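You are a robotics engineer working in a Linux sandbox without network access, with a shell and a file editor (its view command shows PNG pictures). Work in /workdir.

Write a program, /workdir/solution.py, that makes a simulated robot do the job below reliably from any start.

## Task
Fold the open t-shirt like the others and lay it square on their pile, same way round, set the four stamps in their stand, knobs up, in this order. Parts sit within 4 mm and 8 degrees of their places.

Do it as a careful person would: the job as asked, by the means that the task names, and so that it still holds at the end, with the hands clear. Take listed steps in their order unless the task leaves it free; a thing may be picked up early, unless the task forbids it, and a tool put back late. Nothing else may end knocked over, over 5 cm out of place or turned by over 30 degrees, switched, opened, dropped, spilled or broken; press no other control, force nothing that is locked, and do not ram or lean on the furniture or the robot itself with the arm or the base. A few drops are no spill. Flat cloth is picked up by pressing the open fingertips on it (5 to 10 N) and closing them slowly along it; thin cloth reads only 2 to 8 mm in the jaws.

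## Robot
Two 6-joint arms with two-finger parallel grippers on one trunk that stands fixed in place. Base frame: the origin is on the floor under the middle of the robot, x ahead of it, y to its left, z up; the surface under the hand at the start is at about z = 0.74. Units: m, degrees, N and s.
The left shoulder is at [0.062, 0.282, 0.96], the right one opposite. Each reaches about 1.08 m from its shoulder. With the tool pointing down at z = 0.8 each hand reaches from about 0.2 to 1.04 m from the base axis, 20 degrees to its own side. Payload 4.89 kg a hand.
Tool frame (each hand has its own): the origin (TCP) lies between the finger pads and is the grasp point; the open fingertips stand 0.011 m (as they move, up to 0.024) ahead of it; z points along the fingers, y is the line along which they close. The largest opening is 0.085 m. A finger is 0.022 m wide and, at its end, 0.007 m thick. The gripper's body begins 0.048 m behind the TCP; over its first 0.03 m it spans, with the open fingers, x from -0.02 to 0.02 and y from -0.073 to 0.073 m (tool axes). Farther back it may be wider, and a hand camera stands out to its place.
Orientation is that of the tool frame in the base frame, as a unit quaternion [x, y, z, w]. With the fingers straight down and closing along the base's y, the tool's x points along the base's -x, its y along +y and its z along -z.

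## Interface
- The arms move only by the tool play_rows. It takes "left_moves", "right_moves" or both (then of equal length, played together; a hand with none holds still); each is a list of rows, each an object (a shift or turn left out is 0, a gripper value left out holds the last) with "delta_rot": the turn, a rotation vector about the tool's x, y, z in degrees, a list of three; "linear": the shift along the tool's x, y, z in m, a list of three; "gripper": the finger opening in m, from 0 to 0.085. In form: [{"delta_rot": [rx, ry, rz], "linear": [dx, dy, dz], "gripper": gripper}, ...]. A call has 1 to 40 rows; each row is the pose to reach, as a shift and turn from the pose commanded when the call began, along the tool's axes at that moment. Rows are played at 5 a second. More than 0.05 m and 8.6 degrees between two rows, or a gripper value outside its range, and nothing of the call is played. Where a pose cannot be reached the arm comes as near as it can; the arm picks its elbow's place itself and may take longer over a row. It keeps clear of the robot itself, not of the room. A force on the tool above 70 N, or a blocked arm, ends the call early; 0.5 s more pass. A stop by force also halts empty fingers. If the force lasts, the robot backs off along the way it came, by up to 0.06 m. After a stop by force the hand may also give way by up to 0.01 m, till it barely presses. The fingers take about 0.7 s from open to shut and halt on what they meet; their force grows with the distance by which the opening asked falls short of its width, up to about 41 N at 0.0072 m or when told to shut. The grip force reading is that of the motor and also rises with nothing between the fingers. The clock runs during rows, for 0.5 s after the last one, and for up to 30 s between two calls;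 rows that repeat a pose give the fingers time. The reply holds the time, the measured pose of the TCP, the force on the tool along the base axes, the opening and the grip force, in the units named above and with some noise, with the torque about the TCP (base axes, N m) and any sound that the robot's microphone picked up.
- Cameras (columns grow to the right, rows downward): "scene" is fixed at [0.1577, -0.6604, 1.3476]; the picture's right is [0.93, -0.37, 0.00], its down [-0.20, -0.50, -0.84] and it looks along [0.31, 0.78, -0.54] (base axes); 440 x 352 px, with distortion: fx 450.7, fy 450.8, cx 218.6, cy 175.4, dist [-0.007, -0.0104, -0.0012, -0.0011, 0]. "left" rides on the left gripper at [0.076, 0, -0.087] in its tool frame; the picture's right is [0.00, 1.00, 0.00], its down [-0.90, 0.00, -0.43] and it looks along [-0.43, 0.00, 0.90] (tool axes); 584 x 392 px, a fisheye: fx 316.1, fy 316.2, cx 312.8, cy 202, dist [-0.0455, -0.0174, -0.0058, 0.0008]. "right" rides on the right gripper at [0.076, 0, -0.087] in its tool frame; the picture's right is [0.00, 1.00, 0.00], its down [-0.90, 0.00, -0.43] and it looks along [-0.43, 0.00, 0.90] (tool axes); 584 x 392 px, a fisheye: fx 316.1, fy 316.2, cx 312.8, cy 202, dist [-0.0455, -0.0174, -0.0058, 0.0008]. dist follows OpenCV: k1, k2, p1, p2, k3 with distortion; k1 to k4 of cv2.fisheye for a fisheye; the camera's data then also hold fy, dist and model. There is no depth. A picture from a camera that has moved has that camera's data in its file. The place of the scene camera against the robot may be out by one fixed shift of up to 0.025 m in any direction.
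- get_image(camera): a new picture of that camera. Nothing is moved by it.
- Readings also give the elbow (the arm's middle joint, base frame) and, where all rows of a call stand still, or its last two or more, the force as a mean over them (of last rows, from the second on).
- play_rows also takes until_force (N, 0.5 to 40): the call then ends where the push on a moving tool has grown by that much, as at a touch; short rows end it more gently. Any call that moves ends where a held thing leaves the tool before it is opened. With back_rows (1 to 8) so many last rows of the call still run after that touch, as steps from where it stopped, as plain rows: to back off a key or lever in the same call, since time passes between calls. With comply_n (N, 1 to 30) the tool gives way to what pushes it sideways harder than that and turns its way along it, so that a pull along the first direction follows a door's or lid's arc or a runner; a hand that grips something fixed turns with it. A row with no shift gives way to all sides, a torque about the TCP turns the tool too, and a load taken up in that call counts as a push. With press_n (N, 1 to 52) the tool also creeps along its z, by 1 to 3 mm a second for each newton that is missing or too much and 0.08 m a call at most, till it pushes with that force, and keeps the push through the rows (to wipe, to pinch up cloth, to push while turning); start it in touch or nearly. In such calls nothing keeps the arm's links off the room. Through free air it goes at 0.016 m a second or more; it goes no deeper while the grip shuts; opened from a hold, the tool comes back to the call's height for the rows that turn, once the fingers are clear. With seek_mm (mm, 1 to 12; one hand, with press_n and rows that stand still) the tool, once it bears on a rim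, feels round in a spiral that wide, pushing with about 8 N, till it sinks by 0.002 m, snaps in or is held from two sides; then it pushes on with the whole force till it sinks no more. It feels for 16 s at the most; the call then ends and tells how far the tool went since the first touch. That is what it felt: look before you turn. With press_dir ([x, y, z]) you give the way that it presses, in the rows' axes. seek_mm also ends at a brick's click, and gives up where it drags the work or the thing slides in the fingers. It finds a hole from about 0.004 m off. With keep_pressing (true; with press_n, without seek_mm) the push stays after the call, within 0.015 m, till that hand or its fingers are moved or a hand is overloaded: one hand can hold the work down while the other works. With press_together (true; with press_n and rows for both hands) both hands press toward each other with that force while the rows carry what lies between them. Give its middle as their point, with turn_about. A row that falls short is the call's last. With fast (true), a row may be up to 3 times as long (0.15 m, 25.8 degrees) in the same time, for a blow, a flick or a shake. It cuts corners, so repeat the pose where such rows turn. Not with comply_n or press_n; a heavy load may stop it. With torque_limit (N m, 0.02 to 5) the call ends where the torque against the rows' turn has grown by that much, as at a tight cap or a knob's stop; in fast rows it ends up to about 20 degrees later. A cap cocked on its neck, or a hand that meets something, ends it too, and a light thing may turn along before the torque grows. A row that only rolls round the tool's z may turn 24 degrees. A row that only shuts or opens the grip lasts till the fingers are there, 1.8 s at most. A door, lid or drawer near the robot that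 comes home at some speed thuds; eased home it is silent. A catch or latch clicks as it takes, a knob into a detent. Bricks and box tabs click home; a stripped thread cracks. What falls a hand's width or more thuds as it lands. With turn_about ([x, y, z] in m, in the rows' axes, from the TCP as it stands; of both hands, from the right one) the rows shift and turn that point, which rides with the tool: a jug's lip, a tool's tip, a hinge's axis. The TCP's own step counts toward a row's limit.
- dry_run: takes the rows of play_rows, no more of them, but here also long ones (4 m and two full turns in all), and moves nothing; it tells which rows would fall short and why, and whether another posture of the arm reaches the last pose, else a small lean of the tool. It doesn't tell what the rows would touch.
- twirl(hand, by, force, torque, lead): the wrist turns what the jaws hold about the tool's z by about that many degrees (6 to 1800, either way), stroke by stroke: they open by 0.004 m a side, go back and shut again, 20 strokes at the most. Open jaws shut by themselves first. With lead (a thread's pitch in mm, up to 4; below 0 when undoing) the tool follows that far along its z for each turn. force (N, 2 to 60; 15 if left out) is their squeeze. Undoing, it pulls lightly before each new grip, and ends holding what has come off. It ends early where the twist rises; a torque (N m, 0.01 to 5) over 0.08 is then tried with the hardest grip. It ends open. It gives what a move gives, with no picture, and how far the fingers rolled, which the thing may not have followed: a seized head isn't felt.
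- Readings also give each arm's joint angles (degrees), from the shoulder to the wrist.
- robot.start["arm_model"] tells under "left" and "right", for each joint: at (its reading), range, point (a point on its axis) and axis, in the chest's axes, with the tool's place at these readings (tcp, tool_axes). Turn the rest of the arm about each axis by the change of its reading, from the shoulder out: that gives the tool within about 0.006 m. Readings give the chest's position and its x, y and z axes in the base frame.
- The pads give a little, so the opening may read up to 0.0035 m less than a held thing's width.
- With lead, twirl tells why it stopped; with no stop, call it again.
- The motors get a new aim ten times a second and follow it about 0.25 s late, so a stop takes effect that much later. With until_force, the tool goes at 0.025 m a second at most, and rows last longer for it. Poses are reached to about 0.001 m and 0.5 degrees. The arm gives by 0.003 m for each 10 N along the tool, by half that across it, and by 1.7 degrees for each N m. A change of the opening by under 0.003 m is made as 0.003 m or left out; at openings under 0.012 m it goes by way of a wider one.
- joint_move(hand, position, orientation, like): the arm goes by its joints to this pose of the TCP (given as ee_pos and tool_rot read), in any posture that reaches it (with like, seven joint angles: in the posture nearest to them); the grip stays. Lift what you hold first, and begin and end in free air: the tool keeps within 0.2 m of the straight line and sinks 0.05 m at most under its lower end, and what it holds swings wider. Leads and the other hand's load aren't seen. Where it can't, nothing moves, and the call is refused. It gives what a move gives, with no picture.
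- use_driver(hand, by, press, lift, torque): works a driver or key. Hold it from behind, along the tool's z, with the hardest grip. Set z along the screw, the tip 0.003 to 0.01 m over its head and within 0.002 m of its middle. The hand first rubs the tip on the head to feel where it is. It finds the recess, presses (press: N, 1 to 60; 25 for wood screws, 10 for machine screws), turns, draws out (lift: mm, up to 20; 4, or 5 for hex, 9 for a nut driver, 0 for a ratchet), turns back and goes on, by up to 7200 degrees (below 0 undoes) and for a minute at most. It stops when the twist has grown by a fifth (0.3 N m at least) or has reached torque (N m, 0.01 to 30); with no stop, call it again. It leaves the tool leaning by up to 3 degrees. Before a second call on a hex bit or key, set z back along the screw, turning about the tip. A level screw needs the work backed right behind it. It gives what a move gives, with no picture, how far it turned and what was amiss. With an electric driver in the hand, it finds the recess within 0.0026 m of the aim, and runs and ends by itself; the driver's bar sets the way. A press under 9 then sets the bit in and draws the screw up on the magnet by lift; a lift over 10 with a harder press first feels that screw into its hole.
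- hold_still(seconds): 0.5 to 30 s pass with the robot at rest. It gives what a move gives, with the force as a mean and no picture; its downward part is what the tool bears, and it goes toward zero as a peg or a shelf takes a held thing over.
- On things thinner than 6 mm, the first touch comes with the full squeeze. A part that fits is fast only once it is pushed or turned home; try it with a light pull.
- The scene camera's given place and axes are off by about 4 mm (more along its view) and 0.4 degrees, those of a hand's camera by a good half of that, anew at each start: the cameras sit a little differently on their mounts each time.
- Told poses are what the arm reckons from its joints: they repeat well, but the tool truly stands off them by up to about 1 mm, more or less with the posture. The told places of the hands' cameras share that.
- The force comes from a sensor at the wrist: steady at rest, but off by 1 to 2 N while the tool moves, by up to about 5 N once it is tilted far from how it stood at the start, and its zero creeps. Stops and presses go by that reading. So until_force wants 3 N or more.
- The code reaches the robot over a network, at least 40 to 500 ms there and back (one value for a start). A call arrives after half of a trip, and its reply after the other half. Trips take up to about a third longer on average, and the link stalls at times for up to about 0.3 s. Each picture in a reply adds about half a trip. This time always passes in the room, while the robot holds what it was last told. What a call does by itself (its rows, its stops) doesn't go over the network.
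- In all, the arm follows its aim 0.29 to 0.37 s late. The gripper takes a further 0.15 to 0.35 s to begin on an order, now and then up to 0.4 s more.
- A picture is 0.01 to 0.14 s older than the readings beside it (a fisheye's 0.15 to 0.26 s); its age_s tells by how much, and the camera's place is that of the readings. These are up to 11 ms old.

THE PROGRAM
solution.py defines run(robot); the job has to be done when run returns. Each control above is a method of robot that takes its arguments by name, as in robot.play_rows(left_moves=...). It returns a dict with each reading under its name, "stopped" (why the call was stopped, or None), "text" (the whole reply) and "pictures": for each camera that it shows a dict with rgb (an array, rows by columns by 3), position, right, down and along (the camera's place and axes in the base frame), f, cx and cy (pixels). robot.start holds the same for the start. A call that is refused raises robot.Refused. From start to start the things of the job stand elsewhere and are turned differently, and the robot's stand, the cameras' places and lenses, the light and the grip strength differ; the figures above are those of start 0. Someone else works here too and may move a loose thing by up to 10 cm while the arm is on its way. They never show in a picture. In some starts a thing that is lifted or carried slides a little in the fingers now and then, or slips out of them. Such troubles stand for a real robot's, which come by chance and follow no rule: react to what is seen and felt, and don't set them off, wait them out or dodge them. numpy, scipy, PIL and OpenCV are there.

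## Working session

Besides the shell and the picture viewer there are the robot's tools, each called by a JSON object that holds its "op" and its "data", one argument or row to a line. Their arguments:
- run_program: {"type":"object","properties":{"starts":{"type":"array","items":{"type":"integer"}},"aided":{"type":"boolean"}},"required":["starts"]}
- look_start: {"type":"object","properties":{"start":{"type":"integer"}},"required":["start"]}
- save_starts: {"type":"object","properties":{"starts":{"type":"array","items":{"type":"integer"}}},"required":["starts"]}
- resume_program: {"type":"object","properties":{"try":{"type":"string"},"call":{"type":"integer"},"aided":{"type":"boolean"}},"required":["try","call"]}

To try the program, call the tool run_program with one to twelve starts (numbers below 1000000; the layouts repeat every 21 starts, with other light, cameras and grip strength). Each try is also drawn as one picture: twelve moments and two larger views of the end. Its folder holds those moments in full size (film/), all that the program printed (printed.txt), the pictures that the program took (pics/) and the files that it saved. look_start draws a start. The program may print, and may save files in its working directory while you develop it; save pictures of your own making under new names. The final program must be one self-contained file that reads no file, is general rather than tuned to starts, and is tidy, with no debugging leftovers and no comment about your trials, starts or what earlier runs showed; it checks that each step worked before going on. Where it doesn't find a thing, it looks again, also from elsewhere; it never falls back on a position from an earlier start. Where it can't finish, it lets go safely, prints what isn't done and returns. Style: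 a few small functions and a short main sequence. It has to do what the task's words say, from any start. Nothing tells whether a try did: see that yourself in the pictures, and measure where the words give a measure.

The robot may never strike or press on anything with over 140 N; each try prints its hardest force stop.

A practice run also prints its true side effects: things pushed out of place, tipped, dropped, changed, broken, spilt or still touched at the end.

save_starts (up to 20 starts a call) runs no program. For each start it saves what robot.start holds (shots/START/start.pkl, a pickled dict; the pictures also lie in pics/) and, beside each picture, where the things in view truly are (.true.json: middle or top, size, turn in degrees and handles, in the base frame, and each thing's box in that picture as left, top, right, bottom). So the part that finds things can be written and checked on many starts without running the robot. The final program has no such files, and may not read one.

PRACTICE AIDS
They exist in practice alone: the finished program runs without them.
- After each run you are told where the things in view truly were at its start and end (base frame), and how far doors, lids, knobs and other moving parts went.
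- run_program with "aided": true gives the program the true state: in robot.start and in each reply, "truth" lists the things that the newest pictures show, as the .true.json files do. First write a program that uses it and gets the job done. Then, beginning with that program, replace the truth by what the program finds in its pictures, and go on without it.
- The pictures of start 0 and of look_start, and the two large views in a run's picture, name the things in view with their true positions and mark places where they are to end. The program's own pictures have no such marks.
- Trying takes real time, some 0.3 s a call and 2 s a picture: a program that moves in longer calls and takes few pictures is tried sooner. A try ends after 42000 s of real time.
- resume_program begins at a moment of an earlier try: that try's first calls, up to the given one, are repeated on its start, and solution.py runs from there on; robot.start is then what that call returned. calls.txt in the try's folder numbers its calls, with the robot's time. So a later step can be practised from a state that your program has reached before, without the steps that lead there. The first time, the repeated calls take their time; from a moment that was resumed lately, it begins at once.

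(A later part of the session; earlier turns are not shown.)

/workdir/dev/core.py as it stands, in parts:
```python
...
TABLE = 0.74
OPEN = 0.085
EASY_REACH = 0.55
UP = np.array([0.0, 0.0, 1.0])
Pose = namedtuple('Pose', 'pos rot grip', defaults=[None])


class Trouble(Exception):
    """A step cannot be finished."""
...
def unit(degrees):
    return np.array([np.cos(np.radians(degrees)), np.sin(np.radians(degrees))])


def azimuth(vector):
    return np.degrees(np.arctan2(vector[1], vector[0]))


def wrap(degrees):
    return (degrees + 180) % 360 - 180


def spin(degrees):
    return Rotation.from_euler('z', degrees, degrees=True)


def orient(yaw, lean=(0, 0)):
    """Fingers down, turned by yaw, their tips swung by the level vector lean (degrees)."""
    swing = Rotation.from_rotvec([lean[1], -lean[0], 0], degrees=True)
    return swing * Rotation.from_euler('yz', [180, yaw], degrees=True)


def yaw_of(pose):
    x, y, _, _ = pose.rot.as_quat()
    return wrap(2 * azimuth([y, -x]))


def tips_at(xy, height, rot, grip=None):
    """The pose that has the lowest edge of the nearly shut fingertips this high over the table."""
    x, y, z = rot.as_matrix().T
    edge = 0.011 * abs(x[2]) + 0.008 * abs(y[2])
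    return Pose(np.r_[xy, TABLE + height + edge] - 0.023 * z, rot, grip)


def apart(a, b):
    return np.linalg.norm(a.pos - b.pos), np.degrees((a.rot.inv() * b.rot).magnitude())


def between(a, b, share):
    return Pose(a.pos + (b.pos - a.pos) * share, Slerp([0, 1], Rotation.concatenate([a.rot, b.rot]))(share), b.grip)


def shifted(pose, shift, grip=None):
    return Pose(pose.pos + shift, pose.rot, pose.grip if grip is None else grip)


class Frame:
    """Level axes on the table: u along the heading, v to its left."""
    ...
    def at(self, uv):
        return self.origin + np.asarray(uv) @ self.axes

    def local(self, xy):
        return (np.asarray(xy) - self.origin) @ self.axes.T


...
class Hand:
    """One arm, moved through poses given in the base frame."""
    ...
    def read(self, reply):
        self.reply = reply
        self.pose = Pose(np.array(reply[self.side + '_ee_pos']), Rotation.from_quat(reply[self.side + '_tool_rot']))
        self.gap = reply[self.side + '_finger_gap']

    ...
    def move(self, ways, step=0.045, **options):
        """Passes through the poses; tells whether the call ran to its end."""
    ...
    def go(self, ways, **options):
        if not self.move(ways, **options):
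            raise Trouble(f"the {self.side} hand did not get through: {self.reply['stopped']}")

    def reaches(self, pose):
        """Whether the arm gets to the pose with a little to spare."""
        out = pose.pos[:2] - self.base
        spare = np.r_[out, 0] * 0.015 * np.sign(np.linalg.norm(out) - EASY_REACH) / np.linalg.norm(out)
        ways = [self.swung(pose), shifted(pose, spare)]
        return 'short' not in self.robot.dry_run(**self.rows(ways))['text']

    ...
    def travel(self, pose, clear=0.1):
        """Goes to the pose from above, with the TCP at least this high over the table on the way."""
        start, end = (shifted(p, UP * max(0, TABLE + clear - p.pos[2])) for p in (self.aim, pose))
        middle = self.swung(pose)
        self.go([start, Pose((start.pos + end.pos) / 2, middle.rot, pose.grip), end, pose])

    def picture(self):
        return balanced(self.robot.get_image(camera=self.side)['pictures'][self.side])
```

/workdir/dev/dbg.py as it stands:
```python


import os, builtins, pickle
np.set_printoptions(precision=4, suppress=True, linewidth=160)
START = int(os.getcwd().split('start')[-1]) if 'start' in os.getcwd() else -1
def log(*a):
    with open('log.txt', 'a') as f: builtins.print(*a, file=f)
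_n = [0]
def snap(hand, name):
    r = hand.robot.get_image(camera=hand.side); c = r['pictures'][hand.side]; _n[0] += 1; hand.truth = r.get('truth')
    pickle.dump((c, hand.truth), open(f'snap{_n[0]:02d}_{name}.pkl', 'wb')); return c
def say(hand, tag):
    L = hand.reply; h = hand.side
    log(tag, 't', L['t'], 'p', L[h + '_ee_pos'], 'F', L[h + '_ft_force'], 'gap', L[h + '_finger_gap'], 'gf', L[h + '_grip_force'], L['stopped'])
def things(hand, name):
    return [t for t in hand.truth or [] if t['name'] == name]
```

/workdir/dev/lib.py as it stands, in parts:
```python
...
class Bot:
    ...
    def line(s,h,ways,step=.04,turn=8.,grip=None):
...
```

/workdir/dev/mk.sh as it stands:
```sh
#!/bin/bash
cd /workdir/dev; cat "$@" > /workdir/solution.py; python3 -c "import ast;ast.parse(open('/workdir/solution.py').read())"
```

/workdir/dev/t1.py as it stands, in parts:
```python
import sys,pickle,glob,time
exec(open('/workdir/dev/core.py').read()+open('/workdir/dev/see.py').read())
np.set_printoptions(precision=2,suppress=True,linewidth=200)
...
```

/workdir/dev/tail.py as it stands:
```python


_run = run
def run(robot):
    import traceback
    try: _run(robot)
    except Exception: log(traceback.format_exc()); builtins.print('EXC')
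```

```bash
cd /workdir; cat > dev/see.py <<'EOF'


# ---------------------------------------------------------------- seeing

def balanced(picture):
    """Adds the picture's log colours, taken against those of the grey table top."""
    logs = np.log(cv2.GaussianBlur(picture['rgb'].astype(np.float32), (0, 0), 0.8) + 6)
    red, green, blue = logs.transpose(2, 0, 1)
    grey = (abs(red - green) < 0.15) & (abs(blue - green + 0.07) < 0.2) & (green > 4.6) & (green < 5.5)
    return {**picture, 'logs': logs - (np.median(logs[grey], axis=0) if grey.any() else 5.2)}


def colours(picture, points, z):
    """Log red, green and blue at these points of a level plane; nan where the camera can't see."""
    rays = np.dstack([points, np.full(points.shape[:2], z)]) - picture['position']
    x, y, depth = (rays @ picture[axis] for axis in ('right', 'down', 'along'))
    off = np.hypot(x, y) + 1e-9
    angle = np.arctan2(off, depth)
    scale = angle * np.polyval([*picture['dist'][::-1], 1], angle ** 2) / off
    columns, rows = picture['cx'] + picture['f'] * x * scale, picture['cy'] + picture['fy'] * y * scale
    logs = cv2.remap(picture['logs'], columns.astype(np.float32), rows.astype(np.float32), cv2.INTER_LINEAR,
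                     borderValue=(np.nan,) * 3)
    behind_fingers = (y > 0.13 * depth) & (abs(x) > 0.29 * depth)
    logs[(angle > 0.95) | behind_fingers] = np.nan
    return logs.transpose(2, 0, 1)


def ramp(value, low, high):
    """Runs from -1 at low to 1 at high; 0 for what is unseen."""
    return np.nan_to_num(np.clip(2 * (value - low) / (high - low) - 1, -1, 1))


def blue_dye(red, green, blue):
    return ramp(np.minimum(blue - np.maximum(red, green), blue + 1.8), 0.18, 0.3)


def cloth(*logs):
    dye = blue_dye(*logs)
    return np.where(binary_fill_holes(dye > 0.5), 1, dye)


def pale_wood(red, green, blue):
    around = cv2.blur(np.nan_to_num(red).clip(-0.5, 0.5), (len(red) // 12,) * 2)
    return np.where(blue < -1.6, 1, ramp(red - around, -0.04, 0.08))


def brown(red, green, blue):
    return ramp(red - green - 0.05 * green.clip(-1, 0), 0.04, 0.16)


def dark(red, green, blue):
    return -np.nan_to_num(red)


def in_shirt(u, v):
    inside = np.zeros(u.shape, bool)
    for (u0, v0), (u1, v1) in zip(HALF_SHIRT, HALF_SHIRT[1:]):
        inside ^= ((v0 <= abs(v)) != (v1 <= abs(v))) & (u < u0 + (u1 - u0) * (abs(v) - v0) / (v1 - v0))
    return inside


def in_pile(u, v):
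    return (abs(u) < 0.11) & (abs(v) < 0.095)


def in_stand(u, v):
    return (abs(u) < 0.116) & (abs(v) < 0.032) & (np.hypot(u % PITCH - PITCH / 2, v) > STAMP_RADIUS)


def in_disc(u, v):
    return np.hypot(u, v) < STAMP_RADIUS


SHIRT = Thing('the open t-shirt', in_shirt, 0.31, 360, cloth, TABLE + 0.004, 0.65)
PILE = Thing('the pile', in_pile, 0.17, 180, cloth, TABLE + 0.035, 0.75)
STAND = Thing('the stamp stand', in_stand, 0.14, 180, pale_wood, STAND_TOP, 0.55)
STAMP = Thing('a loose stamp', in_disc, 0.04, 1, brown, TABLE + 0.015, 0.7)
HOLE = Thing('a hole', in_disc, 0.04, 1, dark, STAND_TOP, 0)


def grid(half, cell):
    steps = np.arange(-round(half / cell), round(half / cell) + 1) * cell
    return np.dstack(np.meshgrid(steps, steps, indexing='ij'))


def match(picture, thing, around, spread, headings, cell, allowed=None):
    """Score and frame of the best place for the thing: its look is inside its shape and not round it."""
    field, patch = around + grid(thing.radius + spread, cell), grid(thing.radius, cell)
    seen = thing.look(*colours(picture, field, thing.z)).astype(np.float32)
    places = field[:1 - len(patch), :1 - len(patch)] - patch[0, 0]
    best = -np.inf, Frame(around, 0)
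    for heading in headings:
        mask = thing.shape(*Frame((0, 0), heading).local(patch).transpose(2, 0, 1)).astype(np.float32)
        band = cv2.dilate(mask, np.ones((2 * round(0.012 / cell) + 1,) * 2, np.uint8)) - mask
        scores = cv2.matchTemplate(seen, (mask / mask.sum() - band / band.sum()) / 2, cv2.TM_CCORR)
        if allowed:
            scores[~allowed(places)] = -1
        if scores.max() > best[0]:
            best = scores.max(), Frame(places.reshape(-1, 2)[scores.argmax()], heading)
    return best


def find(picture, thing, around, spread, allowed=None):
    _, rough = match(picture, thing, around, spread, range(0, thing.turn, 6), 0.004, allowed)
    return match(picture, thing, rough.origin, 0.006, rough.heading + np.arange(-4, 4.1, 0.5), 0.0015)


def rim_centre(picture, thing, around):
    """Middle of a stamp or a hole from the edge round it; None where no such circle is near."""
    centre = match(picture, thing, around, 0.02, [0], 0.001)[1].origin
    ways, radii = unit(np.arange(0, 360, 5)).T, STAMP_RADIUS + np.linspace(-0.006, 0.006, 61)
    for _ in range(3):
        light = np.exp(colours(picture, centre + ways[:, None] * radii[:, None], thing.z)).sum(axis=0)
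        rim = radii[gaussian_filter1d(np.nan_to_num(light), 2, order=1).argmax(axis=1)]
        fit = least_squares(lambda p: ways @ p[:2] + p[2] - rim, [0, 0, np.median(rim)], loss='cauchy', f_scale=3e-4)
        centre = centre + fit.x[:2]
    log('   rim', thing.name, centre, np.mean(abs(fit.fun) < 7e-4).round(2), fit.x[2].round(4))
    if np.mean(abs(fit.fun) < 7e-4) > 0.45 and abs(fit.x[2] - STAMP_RADIUS) < 0.002:
        return centre


def look(hand, xy, height=0.38):
    """A picture from above the place, or from as near there as the arm gets."""
    yaw = azimuth(xy - hand.base)
    for back in np.arange(0, 0.45, 0.04):
        rot = orient(yaw, unit(yaw) * (np.degrees(np.arctan2(back, height)) - 14))
        pose = Pose(np.r_[xy - back * unit(yaw), TABLE + height] - rot.apply(CAMERA), rot, OPEN)
        if hand.reaches(pose):
            hand.travel(pose)
            return hand.picture()
    raise Trouble(f'the {hand.side} hand gets no view of {xy.round(2)}')


def locate(hands, thing, near, allowed=None):
    """Looks near the place first, then from elsewhere; what it finds is confirmed from right above."""
    for spot in [near] + sorted(SEARCH_SPOTS, key=lambda spot: np.linalg.norm(spot - near)):
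        for _ in range(3):
            score, frame = find(look(take(hands, spot), spot), thing, spot, 0.3, allowed)
            log('  locate', thing.name, spot, round(score, 2), frame.origin, frame.heading)
            centred, spot = np.linalg.norm(frame.origin - spot) < 0.06, frame.origin
            if centred and score > thing.score:
                return frame
            if centred or score < 0.6 * thing.score:
                break
    raise Trouble(f'{thing.name} was not found')


def outline(hand, frame, uv, z=TABLE + 0.008):
    """Looks at the garment from above uv: its points in the frame, and how far each is from its edge."""
    field = grid(0.32, 0.002)
    mask = cloth(*colours(look(hand, frame.at(uv)), frame.at(field), z)) > 0
    _, parts = cv2.connectedComponents(mask.astype(np.uint8))
    votes = np.bincount(parts[np.linalg.norm(field - (0.1, 0), axis=2) < 0.08], minlength=2)[1:]
    if not votes.any():
        raise Trouble('the t-shirt is no longer where it lay')
    mask = parts == 1 + votes.argmax()
    return field[mask], 0.002 * cv2.distanceTransform(mask.astype(np.uint8), cv2.DIST_L2, 5)[mask]
EOF
python3 - <<'EOF'
s=open('/workdir/dev/core.py').read()
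s=s.replace("""Pose = namedtuple('Pose', 'pos rot grip', defaults=[None])
""","""CAMERA = np.array([0.076, 0, -0.087])
SEARCH_SPOTS = [np.array([x, y]) for x in (0.45, 0.75) for y in (-0.6, -0.2, 0.2, 0.6)]

# The outline of half a t-shirt: along it from the hem to the neck, and out from its middle line.
HALF_SHIRT = np.array([(-0.22, 0), (-0.22, 0.166), (0.04, 0.169), (0.025, 0.206), (0.117, 0.259),
                       (0.186, 0.142), (0.228, 0.056), (0.215, 0.001)])
STAMP_RADIUS = 0.0233
KNOB_TOP = TABLE + 0.046
STAND_TOP = TABLE + 0.018
PITCH = 0.056
HOLES = np.array([(PITCH * (i - 1.5), 0) for i in range(4)])

Pose = namedtuple('Pose', 'pos rot grip', defaults=[None])
Thing = namedtuple('Thing', 'name shape radius turn look z score')
""")
s+='''

def take(hands, xy):
    """The hand that stands nearer to the place; the other one makes room."""
    near, far = sorted(hands, key=lambda hand: np.linalg.norm(hand.base - xy))
    far.park()
    return near


def in_reach(hand, xy, height, yaw, lean, axis=None):
    """Fingertips at xy, leaning no more than is needed beyond lean (along axis alone, if given) to get there."""
    out = unit(azimuth(xy - hand.base)) * np.sign(np.linalg.norm(xy - hand.base) - EASY_REACH)
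    swing = out if axis is None else axis * np.sign(axis @ out)
    for extra in range(0, 70, 5):
        pose = tips_at(xy, height, orient(yaw, lean + extra * swing))
        if np.linalg.norm(lean + extra * swing) < 62 and hand.reaches(pose):
            log('  reach', xy, round(yaw), lean, extra)
            return pose
    raise Trouble(f'{xy.round(2)} is out of reach')
'''
s=s.replace("""    def picture(self):
        return balanced(self.robot.get_image(camera=self.side)['pictures'][self.side])
""","""    def park(self):
        pose = Pose(np.r_[self.base * (1, 1.3) + (0.38, 0), TABLE + 0.3], orient(0))
        if apart(self.aim, pose)[0] > 0.02:
            self.travel(pose)

    def picture(self):
        self.move([self.aim])
        return balanced(snap(self, 'look'))
""")
open('/workdir/dev/core.py','w').write(s)
EOF
cat > dev/shirt.py <<'EOF'


# ---------------------------------------------------------------- the t-shirt

def pinch(hand, xy, facing, lean, opening):
    """Presses the open fingertips, swung by lean toward facing, on the cloth and shuts them across that way."""
    camera_on_top = abs(wrap(facing + 180 - azimuth(xy - hand.base))) < 135
    yaw = facing + 180 * camera_on_top
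    pose = in_reach(hand, xy, 0.005, yaw, lean * unit(facing), unit(facing))._replace(grip=opening)
    hand.travel(shifted(pose, 0.02 * UP))
    hand.go([pose])
    creep = pose.rot.apply([0, 0.003, 0])
    shutting = [shifted(pose, creep * share, opening * (1 - share)) for share in np.arange(1, 6) / 5]
    hand.move([pose] * 4 + shutting + shutting[-1:] * 3, press_n=7, press_dir=pose.rot.inv().apply(-UP).tolist())
    say(hand, 'pinch')
    return hand.gap > 0.001


def release(hand, opening=0.04):
    hand.move([shifted(hand.aim, 0.001 * i * UP, opening) for i in (1, 2, 3)])


def turn_over(hand, xy, lean, rise, height):
    """Carries the pinched cloth in an arch to xy, the fingertips trailing, and lets go."""
    start = hand.aim
    end = in_reach(hand, xy, height, yaw_of(start), lean)
    shares = np.linspace(0, 1, 13)[1:]
    eased = 0.35 * (1 - np.cos(np.pi * shares)) + 0.3 * shares
    hand.move([shifted(between(start, end, e), rise * np.sin(np.pi * s) * UP) for s, e in zip(shares, eased)])
    say(hand, 'over')
    release(hand)


def fold_sleeve(hand, shirt, side):
    points, _ = outline(hand, shirt, (0.09, 0.12 * side))
    cuff = points[(points @ (0, side)).argmax()]
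    log('cuff', cuff)
    if cuff[1] * side < 0.13:
        return True
    if pinch(hand, shirt.at(cuff + (-0.019, -0.026 * side)), shirt.heading - 60 * side, 25, 0.03):
        turn_over(hand, shirt.at((0.098 + V['du'], (-0.038 + V['back']) * side)),
                  50 * unit(shirt.heading + 90 * side), V['H'], 0.05)


def fold_hem_corner(hand, shirt, side):
    points, depth = outline(hand, shirt, (-0.15, 0))
    hem = points[:, 0] < -0.1
    log('hem out', (points[hem, 1] * side).max())
    if (points[hem, 1] * side).max() < 0.1:
        return True
    inner = points[hem & (depth > V['cd'])]
    corner = inner[(inner @ (-0.8, side)).argmax()]
    log('corner', corner)
    facing = shirt.heading - V['cf'] * side
    if pinch(hand, shirt.at(corner), facing, V['cl'], 0.026):
        turn_over(hand, shirt.at((V['cu'] - 0.22, V['cv'] * side)), 45 * unit(shirt.heading + 90 * side), V['cH'], 0.03)


def extent(points):
    """Where the cloth begins and ends along its frame, and its middle across it."""
    middle = np.mean(np.percentile(points[:, 1], [3, 97]))
    begin, end = points[abs(points[:, 1] - middle) < 0.02, 0].min(), points[:, 0].max()
    u, v = points.T
    log('extent', begin.round(3), end.round(3), middle.round(3), [(round(float(x), 2), float(v[abs(u - x) < .003].min().round(3)), float(v[abs(u - x) < .003].max().round(3))) for x in np.linspace(begin + .025, end - .04, 5)], things(H[0], 'blue t-shirt'))
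    return begin, end, middle


def fold_in_half(hand, shirt):
    points, _ = outline(hand, shirt, (0, 0))
    hem, neck, middle = extent(points)
    if neck - hem < 0.3:
        return True
    back = shirt.heading + 180
    across = np.mean(np.percentile(points[points[:, 0] < hem + 0.04, 1], [3, 97]))
    if pinch(hand, shirt.at((hem + V['hin'], across)), back, V['hl'], V['hop']):
        turn_over(hand, shirt.at((neck - V['short'], middle)), V['hl1'] * unit(back), V['hH'], 0.05)


def survey_pile(hands, near):
    """The pile's frame, heading from its collar to its fold, and the height of its top."""
    pile = locate(hands, PILE, near, lambda places: np.linalg.norm(places - near, axis=-1) < 9)
    hand, field = take(hands, pile.origin), pile.at(grid(0.14, 0.002))
    pictures = [look(hand, pile.origin + (-0.1 * k, 0), 0.3) for k in (0, 1)]

    def print_middle(picture, z):
        logs = colours(picture, field, z)
        return field[(cloth(*logs) > 0.5) & (blue_dye(*logs) < 0)].mean(axis=0)

    top = min(TABLE + np.arange(0.01, 0.1, 0.002),
              key=lambda z: np.linalg.norm(print_middle(pictures[0], z) - print_middle(pictures[1], z)))
    _, pile = find(pictures[0], PILE._replace(z=top - 0.007), pile.origin, 0.02)
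    printed_end = pile.local(print_middle(pictures[0], top))[0]
    log('pile', pile.origin, pile.heading, printed_end, top, things(hand, 'folded blue t-shirt'))
    return Frame(pile.origin, pile.heading + 180 * (printed_end < 0)), top


def grip_fold(hand, edge, heading, yaw):
    """Slips one finger under the fold's edge while the other comes down on it."""
    rot, inward = orient(yaw, V['tilt'] * unit(heading)), unit(heading)
    _, y, z = rot.as_matrix().T
    y = y * np.sign(y[:2] @ inward)

    def outer_tip_at(xy, opening):
        reach = np.sqrt(0.057 ** 2 - (opening / 2 - 0.007) ** 2) - 0.033
        return Pose(np.r_[xy, TABLE + 0.001 + 0.007 * np.sin(np.radians(V['tilt']))] - reach * z + opening / 2 * y, rot, opening)

    start = outer_tip_at(edge - 0.003 * inward, V['gop'])
    hand.travel(shifted(start, 0.03 * UP))
    hand.go([shifted(start, 0.01 * UP), start])
    shutting = [outer_tip_at(edge + (V['adv'] * share - 0.003) * inward, V['gop'] * (1 - share)) for share in np.arange(1, 11) / 10]
    hand.move(shutting + shutting[-1:] * 2)
    say(hand, 'fold grip')
    return hand.gap > 0.002


def lay_on_pile(hand, shirt, pile, top):
    """Lifts the packet by its fold, turns it about and draws it out on the pile, front up."""
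    fold, neck, middle = extent(outline(hand, shirt, (0.11, 0), TABLE + 0.015)[0])
    length, edge = neck - fold, shirt.at((fold, middle))
    yaw = min((shirt.heading + 90, shirt.heading - 90), key=lambda y: abs(wrap(y - azimuth(edge - hand.base))))
    if not grip_fold(hand, edge, shirt.heading, yaw):
        return False
    inward, hanging = unit(shirt.heading), top - TABLE + length + 0.03
    hand.go([shifted(hand.aim, np.r_[0.01 * inward, 0.06]), in_reach(hand, edge + 0.06 * inward, 0.16, yaw, np.zeros(2)),
             in_reach(hand, edge + 0.12 * inward, hanging, yaw, np.zeros(2))], step=0.035)
    say(hand, 'up')
    yaw += pile.heading - shirt.heading
    hand.travel(in_reach(hand, pile.at((-0.135, 0)), hanging, yaw, np.zeros(2)))
    say(hand, 'hang'); snap(hand, 'hang')
    end = V['end']
    draw = [(-0.135, length - 0.005), (-0.08, length - 0.03), (0, 0.125), (0.06, 0.065), (end + V['ret'], 0.028), (end, V['ez'])]
    hand.go([in_reach(hand, pile.at((u, 0)), top - TABLE + up, yaw, np.zeros(2)) for u, up in draw], step=0.025)
    say(hand, 'laid')
    release(hand, 0.05)
    hand.go([shifted(hand.aim, np.r_[0.01 * unit(pile.heading), 0.05])])
    return True


def until_done(step, *arguments, tries=3):
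    for _ in range(tries):
        if step(*arguments):
            return
    log('NOT DONE', step.__name__)


def fold_shirt(hands):
    shirt = locate(hands, SHIRT, glimpse(hands[0].robot, SHIRT))
    pile, top = survey_pile(hands, shirt.at((0, 0)) + (0, 0.4 * np.sign(shirt.origin[1])))
    hand = take(hands, pile.origin); H[:] = [hand]
    for step, side in V['order']:
        step = {'s': fold_sleeve, 'h': fold_hem_corner}[step]
        step(hand, shirt, side)
    fold_in_half(hand, shirt)
    lay_on_pile(hand, shirt, pile, top)
    look(hand, pile.origin); log('END', things(hand, 'blue t-shirt'), things(hand, 'folded blue t-shirt'))
    side = np.sign(pile.local(shirt.origin)[1]) * unit(pile.heading + 90)
    pose = Pose(np.r_[pile.origin + .17 * side, .9], orient(azimuth(side), -45 * side), OPEN)
    for yaw in (azimuth(side), azimuth(side) + 180):
        pose = Pose(np.r_[pile.origin + .2 * side, .9 if yaw == azimuth(side) else .86], orient(azimuth(side) + 180, -35 * side), OPEN)
    if hand.reaches(pose):
        hand.travel(pose); snap(hand, 'side')


def glimpse(robot, thing):
    """Where the pictures from the start pose suggest that the thing is."""
    pictures = [balanced(robot.start['pictures'][side]) for side in ('left', 'right')]
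    return max((find(p, thing, p['position'][:2], 0.4) for p in pictures), key=lambda found: found[0])[1].origin
EOF
cat > dev/stamps.py <<'EOF'


# ---------------------------------------------------------------- the stamps

def pinpoint(hand, thing, xy, bias, turns=(0, 50, -50, 90, -90, 130, -130)):
    """The middle of a stamp or hole (None if it is gone) and the yaw of this close look from right above."""
    for yaw in azimuth(xy - hand.base) + np.array(turns):
        pose = Pose(np.r_[xy + 0.07 * unit(yaw), KNOB_TOP + 0.065], orient(yaw))
        if hand.reaches(pose):
            hand.travel(pose, clear=0.11)
            centre = rim_centre(hand.picture(), thing, xy)
            return (None if centre is None else centre - Frame((0, 0), yaw).at(bias)), yaw
    return None, None


def camera_bias(hand, hole):
    """How far the camera's mounting puts close looks off: one hole, seen from two sides, has to agree."""
    looks = [pinpoint(hand, HOLE, hole, np.zeros(2), side * np.array([70, 100, 40, 130])) for side in (1, -1)]
    (first, yaw1), (second, yaw2) = looks
    if first is None or second is None:
        raise Trouble('the holes of the stand were not made out')
    return np.linalg.solve((Frame((0, 0), yaw1).axes - Frame((0, 0), yaw2).axes).T, first - second)


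def pick_stamp(hand, xy, bias):
    """Takes the stamp by its knob; gives the pose that had it standing on the table, or None."""
    centre, _ = pinpoint(hand, STAMP, xy, bias)
    if centre is None:
        return None
    log('stamp', centre, things(hand, 'round stamp'))
    yaw = azimuth(centre - hand.base)
    tips = in_reach(hand, centre, 0.023, yaw, np.zeros(2))
    pose = Pose(tips.pos + np.r_[(tips.rot.apply([0, 0, 0.012]))[:2], 0], tips.rot, 0.06)
    hand.travel(shifted(pose, 0.035 * UP), clear=0.11)
    if hand.move([pose], until_force=8):
        hand.move([shifted(pose, 0, 0)])
        say(hand, 'knob')
        if 0.02 < hand.gap < 0.032 and hand.move([shifted(hand.aim, 0.06 * UP)]):
            return Pose(pose.pos - np.r_[centre, 0], pose.rot)
    say(hand, 'missed')
    hand.move([shifted(hand.aim, 0, 0.06), shifted(hand.aim, 0.06 * UP)])


def seat_stamp(hand, hold, hole):
    """Lowers the held stamp into the hole, feeling for it if it bears on the rim, and lets go."""
    turn = spin(azimuth(hole - hand.base) - yaw_of(hold))
    seated = Pose(turn.apply(hold.pos) + np.r_[hole, 0.006], turn * hold.rot)
    hand.travel(shifted(seated, 0.018 * UP), clear=0.11)
    hand.move([hand.aim])
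    hand.aim = hand.pose
    hand.move([shifted(seated, 0.016 * UP), shifted(seated, -0.003 * UP)], until_force=4)
    say(hand, 'lowered'); log(hand.pose.pos - seated.pos)
    if hand.pose.pos[2] > seated.pos[2] + 0.004:
        hand.move([hand.aim] * 2, press_n=8, seek_mm=5, press_dir=seated.rot.inv().apply(-UP).tolist())
        say(hand, 'seek'); log(hand.pose.pos - seated.pos, hand.reply['text'][:300])
    home = hand.pose.pos[2] < seated.pos[2] + 0.004 and hand.gap > 0.02
    hand.move([shifted(hand.aim, 0, 0.05)])
    hand.go([shifted(hand.aim, 0.05 * UP)])
    return home


def set_stamps(hands):
    stand = locate(hands, STAND, glimpse(hands[0].robot, STAND))
    hand, filled = take(hands, stand.origin), []
    bias = camera_bias(hand, stand.at(HOLES[1]))
    log('bias', bias)

    def loose(places):
        away = np.linalg.norm(places - stand.origin, axis=-1) < 0.45
        for index in filled:
            away &= np.linalg.norm(places - stand.at(HOLES[index]), axis=-1) > 0.035
        return away

    for _ in range(8):
        free = [index for index in range(4) if index not in filled]
        if not free:
            break
        stamp = locate([hand, hands[hands[0] is hand]], STAMP, stand.origin, loose)
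        hole, _ = pinpoint(hand, HOLE, stand.at(HOLES[free[0]]), bias)
        log('hole', hole, things(hand, 'stamp stand'))
        hold = hole is not None and pick_stamp(hand, stamp.origin, bias)
        try:
            if hold and seat_stamp(hand, hold, hole):
                filled.append(free[0])
        except Trouble as trouble:
            log('TROUBLE', trouble); say(hand, 'lost')
    look(hand, stand.origin); log('END', things(hand, 'round stamp'))
EOF
cat > dev/v1.py <<'EOF'

H = []
def run(robot):
    hands = [Hand(robot, 'left'), Hand(robot, 'right')]
    set_stamps(hands)
EOF
sed -i 's/return \[t for t in hand.truth or \[\] if t\[.name.\] == name\]/return [{k: v for k, v in t.items() if k in ("centre","yaw","tilt","corners","top_z","neck","own_corners")} for t in hand.truth or [] if t["name"] == name]/' dev/dbg.py
dev/mk.sh core.py see.py shirt.py stamps.py dbg.py v1.py tail.py; grep -n "def things" -A2 solution.py
```

```text
612:def things(hand, name):
613-    return [{k: v for k, v in t.items() if k in ("centre","yaw","tilt","corners","top_z","neck","own_corners")} for t in hand.truth or [] if t["name"] == name]
614-
```

{"op": "run_program", "data": {
  "starts": [0,5,18,17,11,12],
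  "aided": true
}}

```text
start 0: the program ran to its end; ended at 228 s after 199 calls; force stops 0; side effects: none; picture: runs/010_start0/film.png
truly, at the start (base frame, m): blue t-shirt middle [0.506, -0.25, 0.742], its own corners (two of the hem, then the upper outer ends) [[0.283, -0.428, 0.742], [0.266, -0.096, 0.742], [0.608, 0.008, 0.743], [0.634, -0.496, 0.743]], the middle of its top edge [0.709, -0.239, 0.742], 100% lying open; round stamp middle [0.33, 0.109, 0.763], turned 72.0 degrees; round stamp middle [0.319, 0.242, 0.763], turned 2.0 degrees; round stamp middle [0.407, -0.052, 0.763], turned -17.0 degrees; round stamp middle [0.457, 0.216, 0.763], turned 17.0 degrees; stamp stand middle [0.565, 0.15, 0.749], turned -90.0 degrees; kit case middle [0.855, 0.11, 0.757], turned 90.0 degrees; napkin middle [0.88, -0.26, 0.741], its own corners [[1.044, -0.128, 0.741], [0.748, -0.097, 0.742], [0.722, -0.392, 0.741], [1.008, -0.422, 0.741]], 99% lying open; hexagonal resist block middle [0.75, -0.545, 0.758], turned 107.0 degrees
truly, at the end (base frame, m): blue t-shirt middle [0.506, -0.25, 0.742], its own corners (two of the hem, then the upper outer ends) [[0.283, -0.428, 0.742], [0.266, -0.096, 0.742], [0.608, 0.008, 0.743], [0.634, -0.496, 0.743]], the middle of its top edge [0.709, -0.239, 0.742], 100% lying open; round stamp middle [0.566, 0.121, 0.769], turned 91.0 degrees; round stamp middle [0.566, 0.066, 0.769], turned 2.0 degrees; round stamp middle [0.407, -0.052, 0.763], turned -17.0 degrees; round stamp middle [0.457, 0.216, 0.763], turned 17.0 degrees; red madder pot middle [0.863, -0.625, 0.766], turned 90.0 degrees; square resist block middle [0.788, -0.625, 0.758], turned 107.0 degrees; blue indigo pot middle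 [0.825, -0.545, 0.766], turned 90.0 degrees; hexagonal resist block middle [0.75, -0.545, 0.758], turned 107.0 degrees; triangular resist block middle [0.893, -0.547, 0.758], turned 107.0 degrees; purple logwood pot middle [0.938, -0.625, 0.766], turned 90.0 degrees; yellow weld pot middle [0.975, -0.545, 0.766], turned 90.0 degrees; folded blue t-shirt middle [0.465, -0.621, 0.771], turned -98.0 degrees; folded blue t-shirt middle [0.464, -0.624, 0.75], turned -100.0 degrees
EXC

start 5: the program ran to its end; ended at 236 s after 184 calls; force stops 0; side effects: none; picture: runs/010_start5/film.png
truly, at the start (base frame, m): blue t-shirt middle [0.744, 0.2, 0.742], its own corners (two of the hem, then the upper outer ends) [[0.966, 0.378, 0.742], [0.984, 0.046, 0.742], [0.642, -0.058, 0.743], [0.616, 0.446, 0.743]], the middle of its top edge [0.541, 0.189, 0.742], 100% lying open; round stamp middle [0.837, -0.062, 0.763], turned 48.0 degrees; round stamp middle [0.89, -0.214, 0.763], turned 178.0 degrees; round stamp middle [0.901, -0.299, 0.763], turned -14.0 degrees; round stamp middle [0.958, -0.092, 0.763], turned -167.0 degrees; stamp stand middle [0.685, -0.2, 0.749], turned 90.0 degrees; kit case middle [0.395, -0.16, 0.757], turned -90.0 degrees; napkin middle [0.37, 0.21, 0.741], its own corners [[0.206, 0.077, 0.741], [0.502, 0.047, 0.742], [0.528, 0.342, 0.741], [0.242, 0.372, 0.741]], 99% lying open; hexagonal resist block middle [0.5, 0.495, 0.758], turned -73.0 degrees; blue indigo pot middle [0.425, 0.495, 0.766], turned -90.0 degrees
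truly, at the end (base frame, m): blue t-shirt middle [0.744, 0.2, 0.742], its own corners (two of the hem, then the upper outer ends) [[0.966, 0.378, 0.742], [0.984, 0.046, 0.742], [0.642, -0.058, 0.743], [0.616, 0.446, 0.743]], the middle of its top edge [0.541, 0.189, 0.742], 100% lying open; round stamp middle [0.685, -0.172, 0.769], turned 45.0 degrees; round stamp middle [0.685, -0.227, 0.769], turned -178.0 degrees; round stamp middle [0.686, -0.284, 0.769], turned -10.0 degrees; round stamp middle [0.958, -0.092, 0.763], turned -167.0 degrees; square resist block middle [0.462, 0.575, 0.758], turned -73.0 degrees; red madder pot middle [0.387, 0.575, 0.766], turned -90.0 degrees; hexagonal resist block middle [0.5, 0.495, 0.758], turned -73.0 degrees; blue indigo pot middle [0.425, 0.495, 0.766], turned -90.0 degrees; purple logwood pot middle [0.312, 0.575, 0.766], turned -90.0 degrees; triangular resist block middle [0.356, 0.497, 0.758], turned -73.0 degrees; yellow weld pot middle [0.275, 0.495, 0.766], turned -90.0 degrees; folded blue t-shirt middle [0.773, 0.59, 0.771], turned 75.0 degrees; folded blue t-shirt middle [0.775, 0.587, 0.75], turned 72.0 degrees
EXC

start 18: the program ran to its end; ended at 105 s after 95 calls; force stops 0; side effects: none; picture: runs/010_start18/film.png
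truly, at the start (base frame, m): blue t-shirt middle [0.806, -0.25, 0.742], its own corners (two of the hem, then the upper outer ends) [[0.583, -0.428, 0.742], [0.566, -0.096, 0.742], [0.908, 0.008, 0.743], [0.934, -0.496, 0.743]], the middle of its top edge [1.009, -0.239, 0.742], 100% lying open; round stamp middle [0.771, 0.147, 0.763], turned -76.0 degrees; round stamp middle [0.657, 0.232, 0.763], turned -23.0 degrees; round stamp middle [0.722, 0.048, 0.763], turned -4.0 degrees; round stamp middle [0.6, 0.093, 0.763], turned -89.0 degrees
truly, at the end (base frame, m): blue t-shirt middle [0.806, -0.25, 0.742], its own corners (two of the hem, then the upper outer ends) [[0.583, -0.428, 0.742], [0.566, -0.096, 0.742], [0.908, 0.008, 0.743], [0.934, -0.496, 0.743]], the middle of its top edge [1.009, -0.239, 0.742], 100% lying open; round stamp middle [0.771, 0.147, 0.763], turned -76.0 degrees; round stamp middle [0.657, 0.232, 0.763], turned -23.0 degrees; round stamp middle [0.722, 0.048, 0.763], turned -4.0 degrees; round stamp middle [0.6, 0.093, 0.763], turned -89.0 degrees; folded blue t-shirt middle [0.834, -0.637, 0.771], turned -66.0 degrees; folded blue t-shirt middle [0.831, -0.636, 0.75], turned -68.0 degrees
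EXC

start 17: the program ran to its end; ended at 232 s after 184 calls; force stops 0; side effects: none; picture: runs/010_start17/film.png
truly, at the start (base frame, m): blue t-shirt middle [0.744, 0.25, 0.742], its own corners (two of the hem, then the upper outer ends) [[0.966, 0.428, 0.742], [0.984, 0.096, 0.742], [0.642, -0.008, 0.743], [0.616, 0.496, 0.743]], the middle of its top edge [0.541, 0.239, 0.742], 100% lying open; round stamp middle [0.871, -0.106, 0.763], turned 81.0 degrees; round stamp middle [0.946, -0.071, 0.763], turned -66.0 degrees; round stamp middle [0.923, -0.187, 0.763], turned -144.0 degrees; round stamp middle [0.842, -0.003, 0.763], turned 104.0 degrees; kit case middle [0.395, -0.11, 0.757], turned -90.0 degrees; stamp stand middle [0.685, -0.15, 0.749], turned 90.0 degrees; hexagonal resist block middle [0.5, 0.545, 0.758], turned -73.0 degrees; blue indigo pot middle [0.425, 0.545, 0.766], turned -90.0 degrees; napkin middle [0.37, 0.26, 0.741], its own corners [[0.206, 0.127, 0.741], [0.502, 0.097, 0.742], [0.528, 0.392, 0.741], [0.242, 0.422, 0.741]], 99% lying open; folded blue t-shirt middle [0.776, 0.65, 0.771], turned 77.0 degrees; folded blue t-shirt middle [0.778, 0.648, 0.75], turned 74.0 degrees; square resist block middle [0.462, 0.625, 0.758], turned -73.0 degrees; triangular resist block middle [0.356, 0.547, 0.758], turned -73.0 degrees
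truly, at the end (base frame, m): blue t-shirt middle [0.744, 0.25, 0.742], its own corners (two of the hem, then the upper outer ends) [[0.966, 0.428, 0.742], [0.984, 0.096, 0.742], [0.642, -0.008, 0.743], [0.616, 0.496, 0.743]], the middle of its top edge [0.541, 0.239, 0.742], 100% lying open; round stamp middle [0.871, -0.106, 0.763], turned 81.0 degrees; round stamp middle [0.685, -0.179, 0.769], turned -65.0 degrees; round stamp middle [0.684, -0.235, 0.769], turned -142.0 degrees; round stamp middle [0.842, -0.003, 0.763], turned 104.0 degrees; square resist block middle [0.462, 0.625, 0.758], turned -73.0 degrees; hexagonal resist block middle [0.5, 0.545, 0.758], turned -73.0 degrees; blue indigo pot middle [0.425, 0.545, 0.766], turned -90.0 degrees; red madder pot middle [0.387, 0.625, 0.766], turned -90.0 degrees; triangular resist block middle [0.356, 0.547, 0.758], turned -73.0 degrees; purple logwood pot middle [0.312, 0.625, 0.766], turned -90.0 degrees; yellow weld pot middle [0.275, 0.545, 0.766], turned -90.0 degrees; folded blue t-shirt middle [0.776, 0.65, 0.771], turned 77.0 degrees; folded blue t-shirt middle [0.778, 0.648, 0.75], turned 74.0 degrees
EXC

start 11: the program ran to its end; ended at 264 s after 183 calls; force stops 0; side effects: none; picture: runs/010_start11/film.png
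truly, at the start (base frame, m): blue t-shirt middle [0.506, -0.25, 0.742], its own corners (two of the hem, then the upper outer ends) [[0.283, -0.428, 0.742], [0.266, -0.096, 0.742], [0.608, 0.008, 0.743], [0.634, -0.496, 0.743]], the middle of its top edge [0.709, -0.239, 0.742], 100% lying open; round stamp middle [0.33, 0.267, 0.763], turned 78.0 degrees; round stamp middle [0.392, 0.081, 0.763], turned 101.0 degrees; round stamp middle [0.371, 0.16, 0.763], turned -15.0 degrees; round stamp middle [0.44, 0.239, 0.763], turned -103.0 degrees; stamp stand middle [0.565, 0.15, 0.749], turned -90.0 degrees; kit case middle [0.855, 0.11, 0.757], turned 90.0 degrees
truly, at the end (base frame, m): blue t-shirt middle [0.506, -0.25, 0.742], its own corners (two of the hem, then the upper outer ends) [[0.283, -0.428, 0.742], [0.266, -0.096, 0.742], [0.608, 0.008, 0.743], [0.634, -0.496, 0.743]], the middle of its top edge [0.709, -0.239, 0.742], 100% lying open; round stamp middle [0.559, 0.069, 0.769], turned 78.0 degrees; round stamp middle [0.561, 0.179, 0.769], turned 121.0 degrees; round stamp middle [0.561, 0.123, 0.769], turned -4.0 degrees; round stamp middle [0.44, 0.239, 0.763], turned -103.0 degrees; red madder pot middle [0.863, -0.625, 0.766], turned 90.0 degrees; square resist block middle [0.788, -0.625, 0.758], turned 107.0 degrees; blue indigo pot middle [0.825, -0.545, 0.766], turned 90.0 degrees; hexagonal resist block middle [0.75, -0.545, 0.758], turned 107.0 degrees; triangular resist block middle [0.893, -0.547, 0.758], turned 107.0 degrees; purple logwood pot middle [0.938, -0.625, 0.766], turned 90.0 degrees; yellow weld pot middle [0.975, -0.545, 0.766], turned 90.0 degrees; folded blue t-shirt middle [0.524, -0.636, 0.771], turned -109.0 degrees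; folded blue t-shirt middle [0.522, -0.631, 0.75], turned -111.0 degrees
EXC

start 12: the program ran to its end; ended at 230 s after 188 calls; force stops 0; side effects: none; picture: runs/010_start12/film.png
truly, at the start (base frame, m): blue t-shirt middle [0.744, 0.1, 0.742], its own corners (two of the hem, then the upper outer ends) [[0.966, 0.278, 0.742], [0.984, -0.054, 0.742], [0.642, -0.158, 0.743], [0.616, 0.346, 0.743]], the middle of its top edge [0.541, 0.089, 0.742], 100% lying open; round stamp middle [0.898, -0.223, 0.763], turned -108.0 degrees; round stamp middle [0.89, -0.414, 0.763], turned -129.0 degrees; round stamp middle [0.798, -0.305, 0.763], turned 95.0 degrees; round stamp middle [0.908, -0.316, 0.763], turned -147.0 degrees; napkin middle [0.37, 0.11, 0.741], its own corners [[0.206, -0.023, 0.741], [0.502, -0.053, 0.742], [0.528, 0.242, 0.741], [0.242, 0.272, 0.741]], 99% lying open; stamp stand middle [0.685, -0.3, 0.749], turned 90.0 degrees; kit case middle [0.395, -0.26, 0.757], turned -90.0 degrees; hexagonal resist block middle [0.5, 0.395, 0.758], turned -73.0 degrees; blue indigo pot middle [0.425, 0.395, 0.766], turned -90.0 degrees
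truly, at the end (base frame, m): blue t-shirt middle [0.744, 0.1, 0.742], its own corners (two of the hem, then the upper outer ends) [[0.966, 0.278, 0.742], [0.984, -0.054, 0.742], [0.642, -0.158, 0.743], [0.616, 0.346, 0.743]], the middle of its top edge [0.541, 0.089, 0.742], 100% lying open; round stamp middle [0.685, -0.272, 0.769], turned -108.0 degrees; round stamp middle [0.685, -0.383, 0.769], turned -126.0 degrees; round stamp middle [0.685, -0.216, 0.769], turned 104.0 degrees; round stamp middle [0.685, -0.328, 0.769], turned -145.0 degrees; stamp stand middle [0.685, -0.3, 0.749], turned 90.0 degrees; red madder pot middle [0.387, 0.475, 0.766], turned -90.0 degrees; square resist block middle [0.462, 0.475, 0.758], turned -73.0 degrees; purple logwood pot middle [0.312, 0.475, 0.766], turned -90.0 degrees; blue indigo pot middle [0.425, 0.395, 0.766], turned -90.0 degrees; hexagonal resist block middle [0.5, 0.395, 0.758], turned -73.0 degrees; triangular resist block middle [0.356, 0.397, 0.758], turned -73.0 degrees; yellow weld pot middle [0.275, 0.395, 0.766], turned -90.0 degrees; kit case middle [0.395, -0.26, 0.757], turned -90.0 degrees
```

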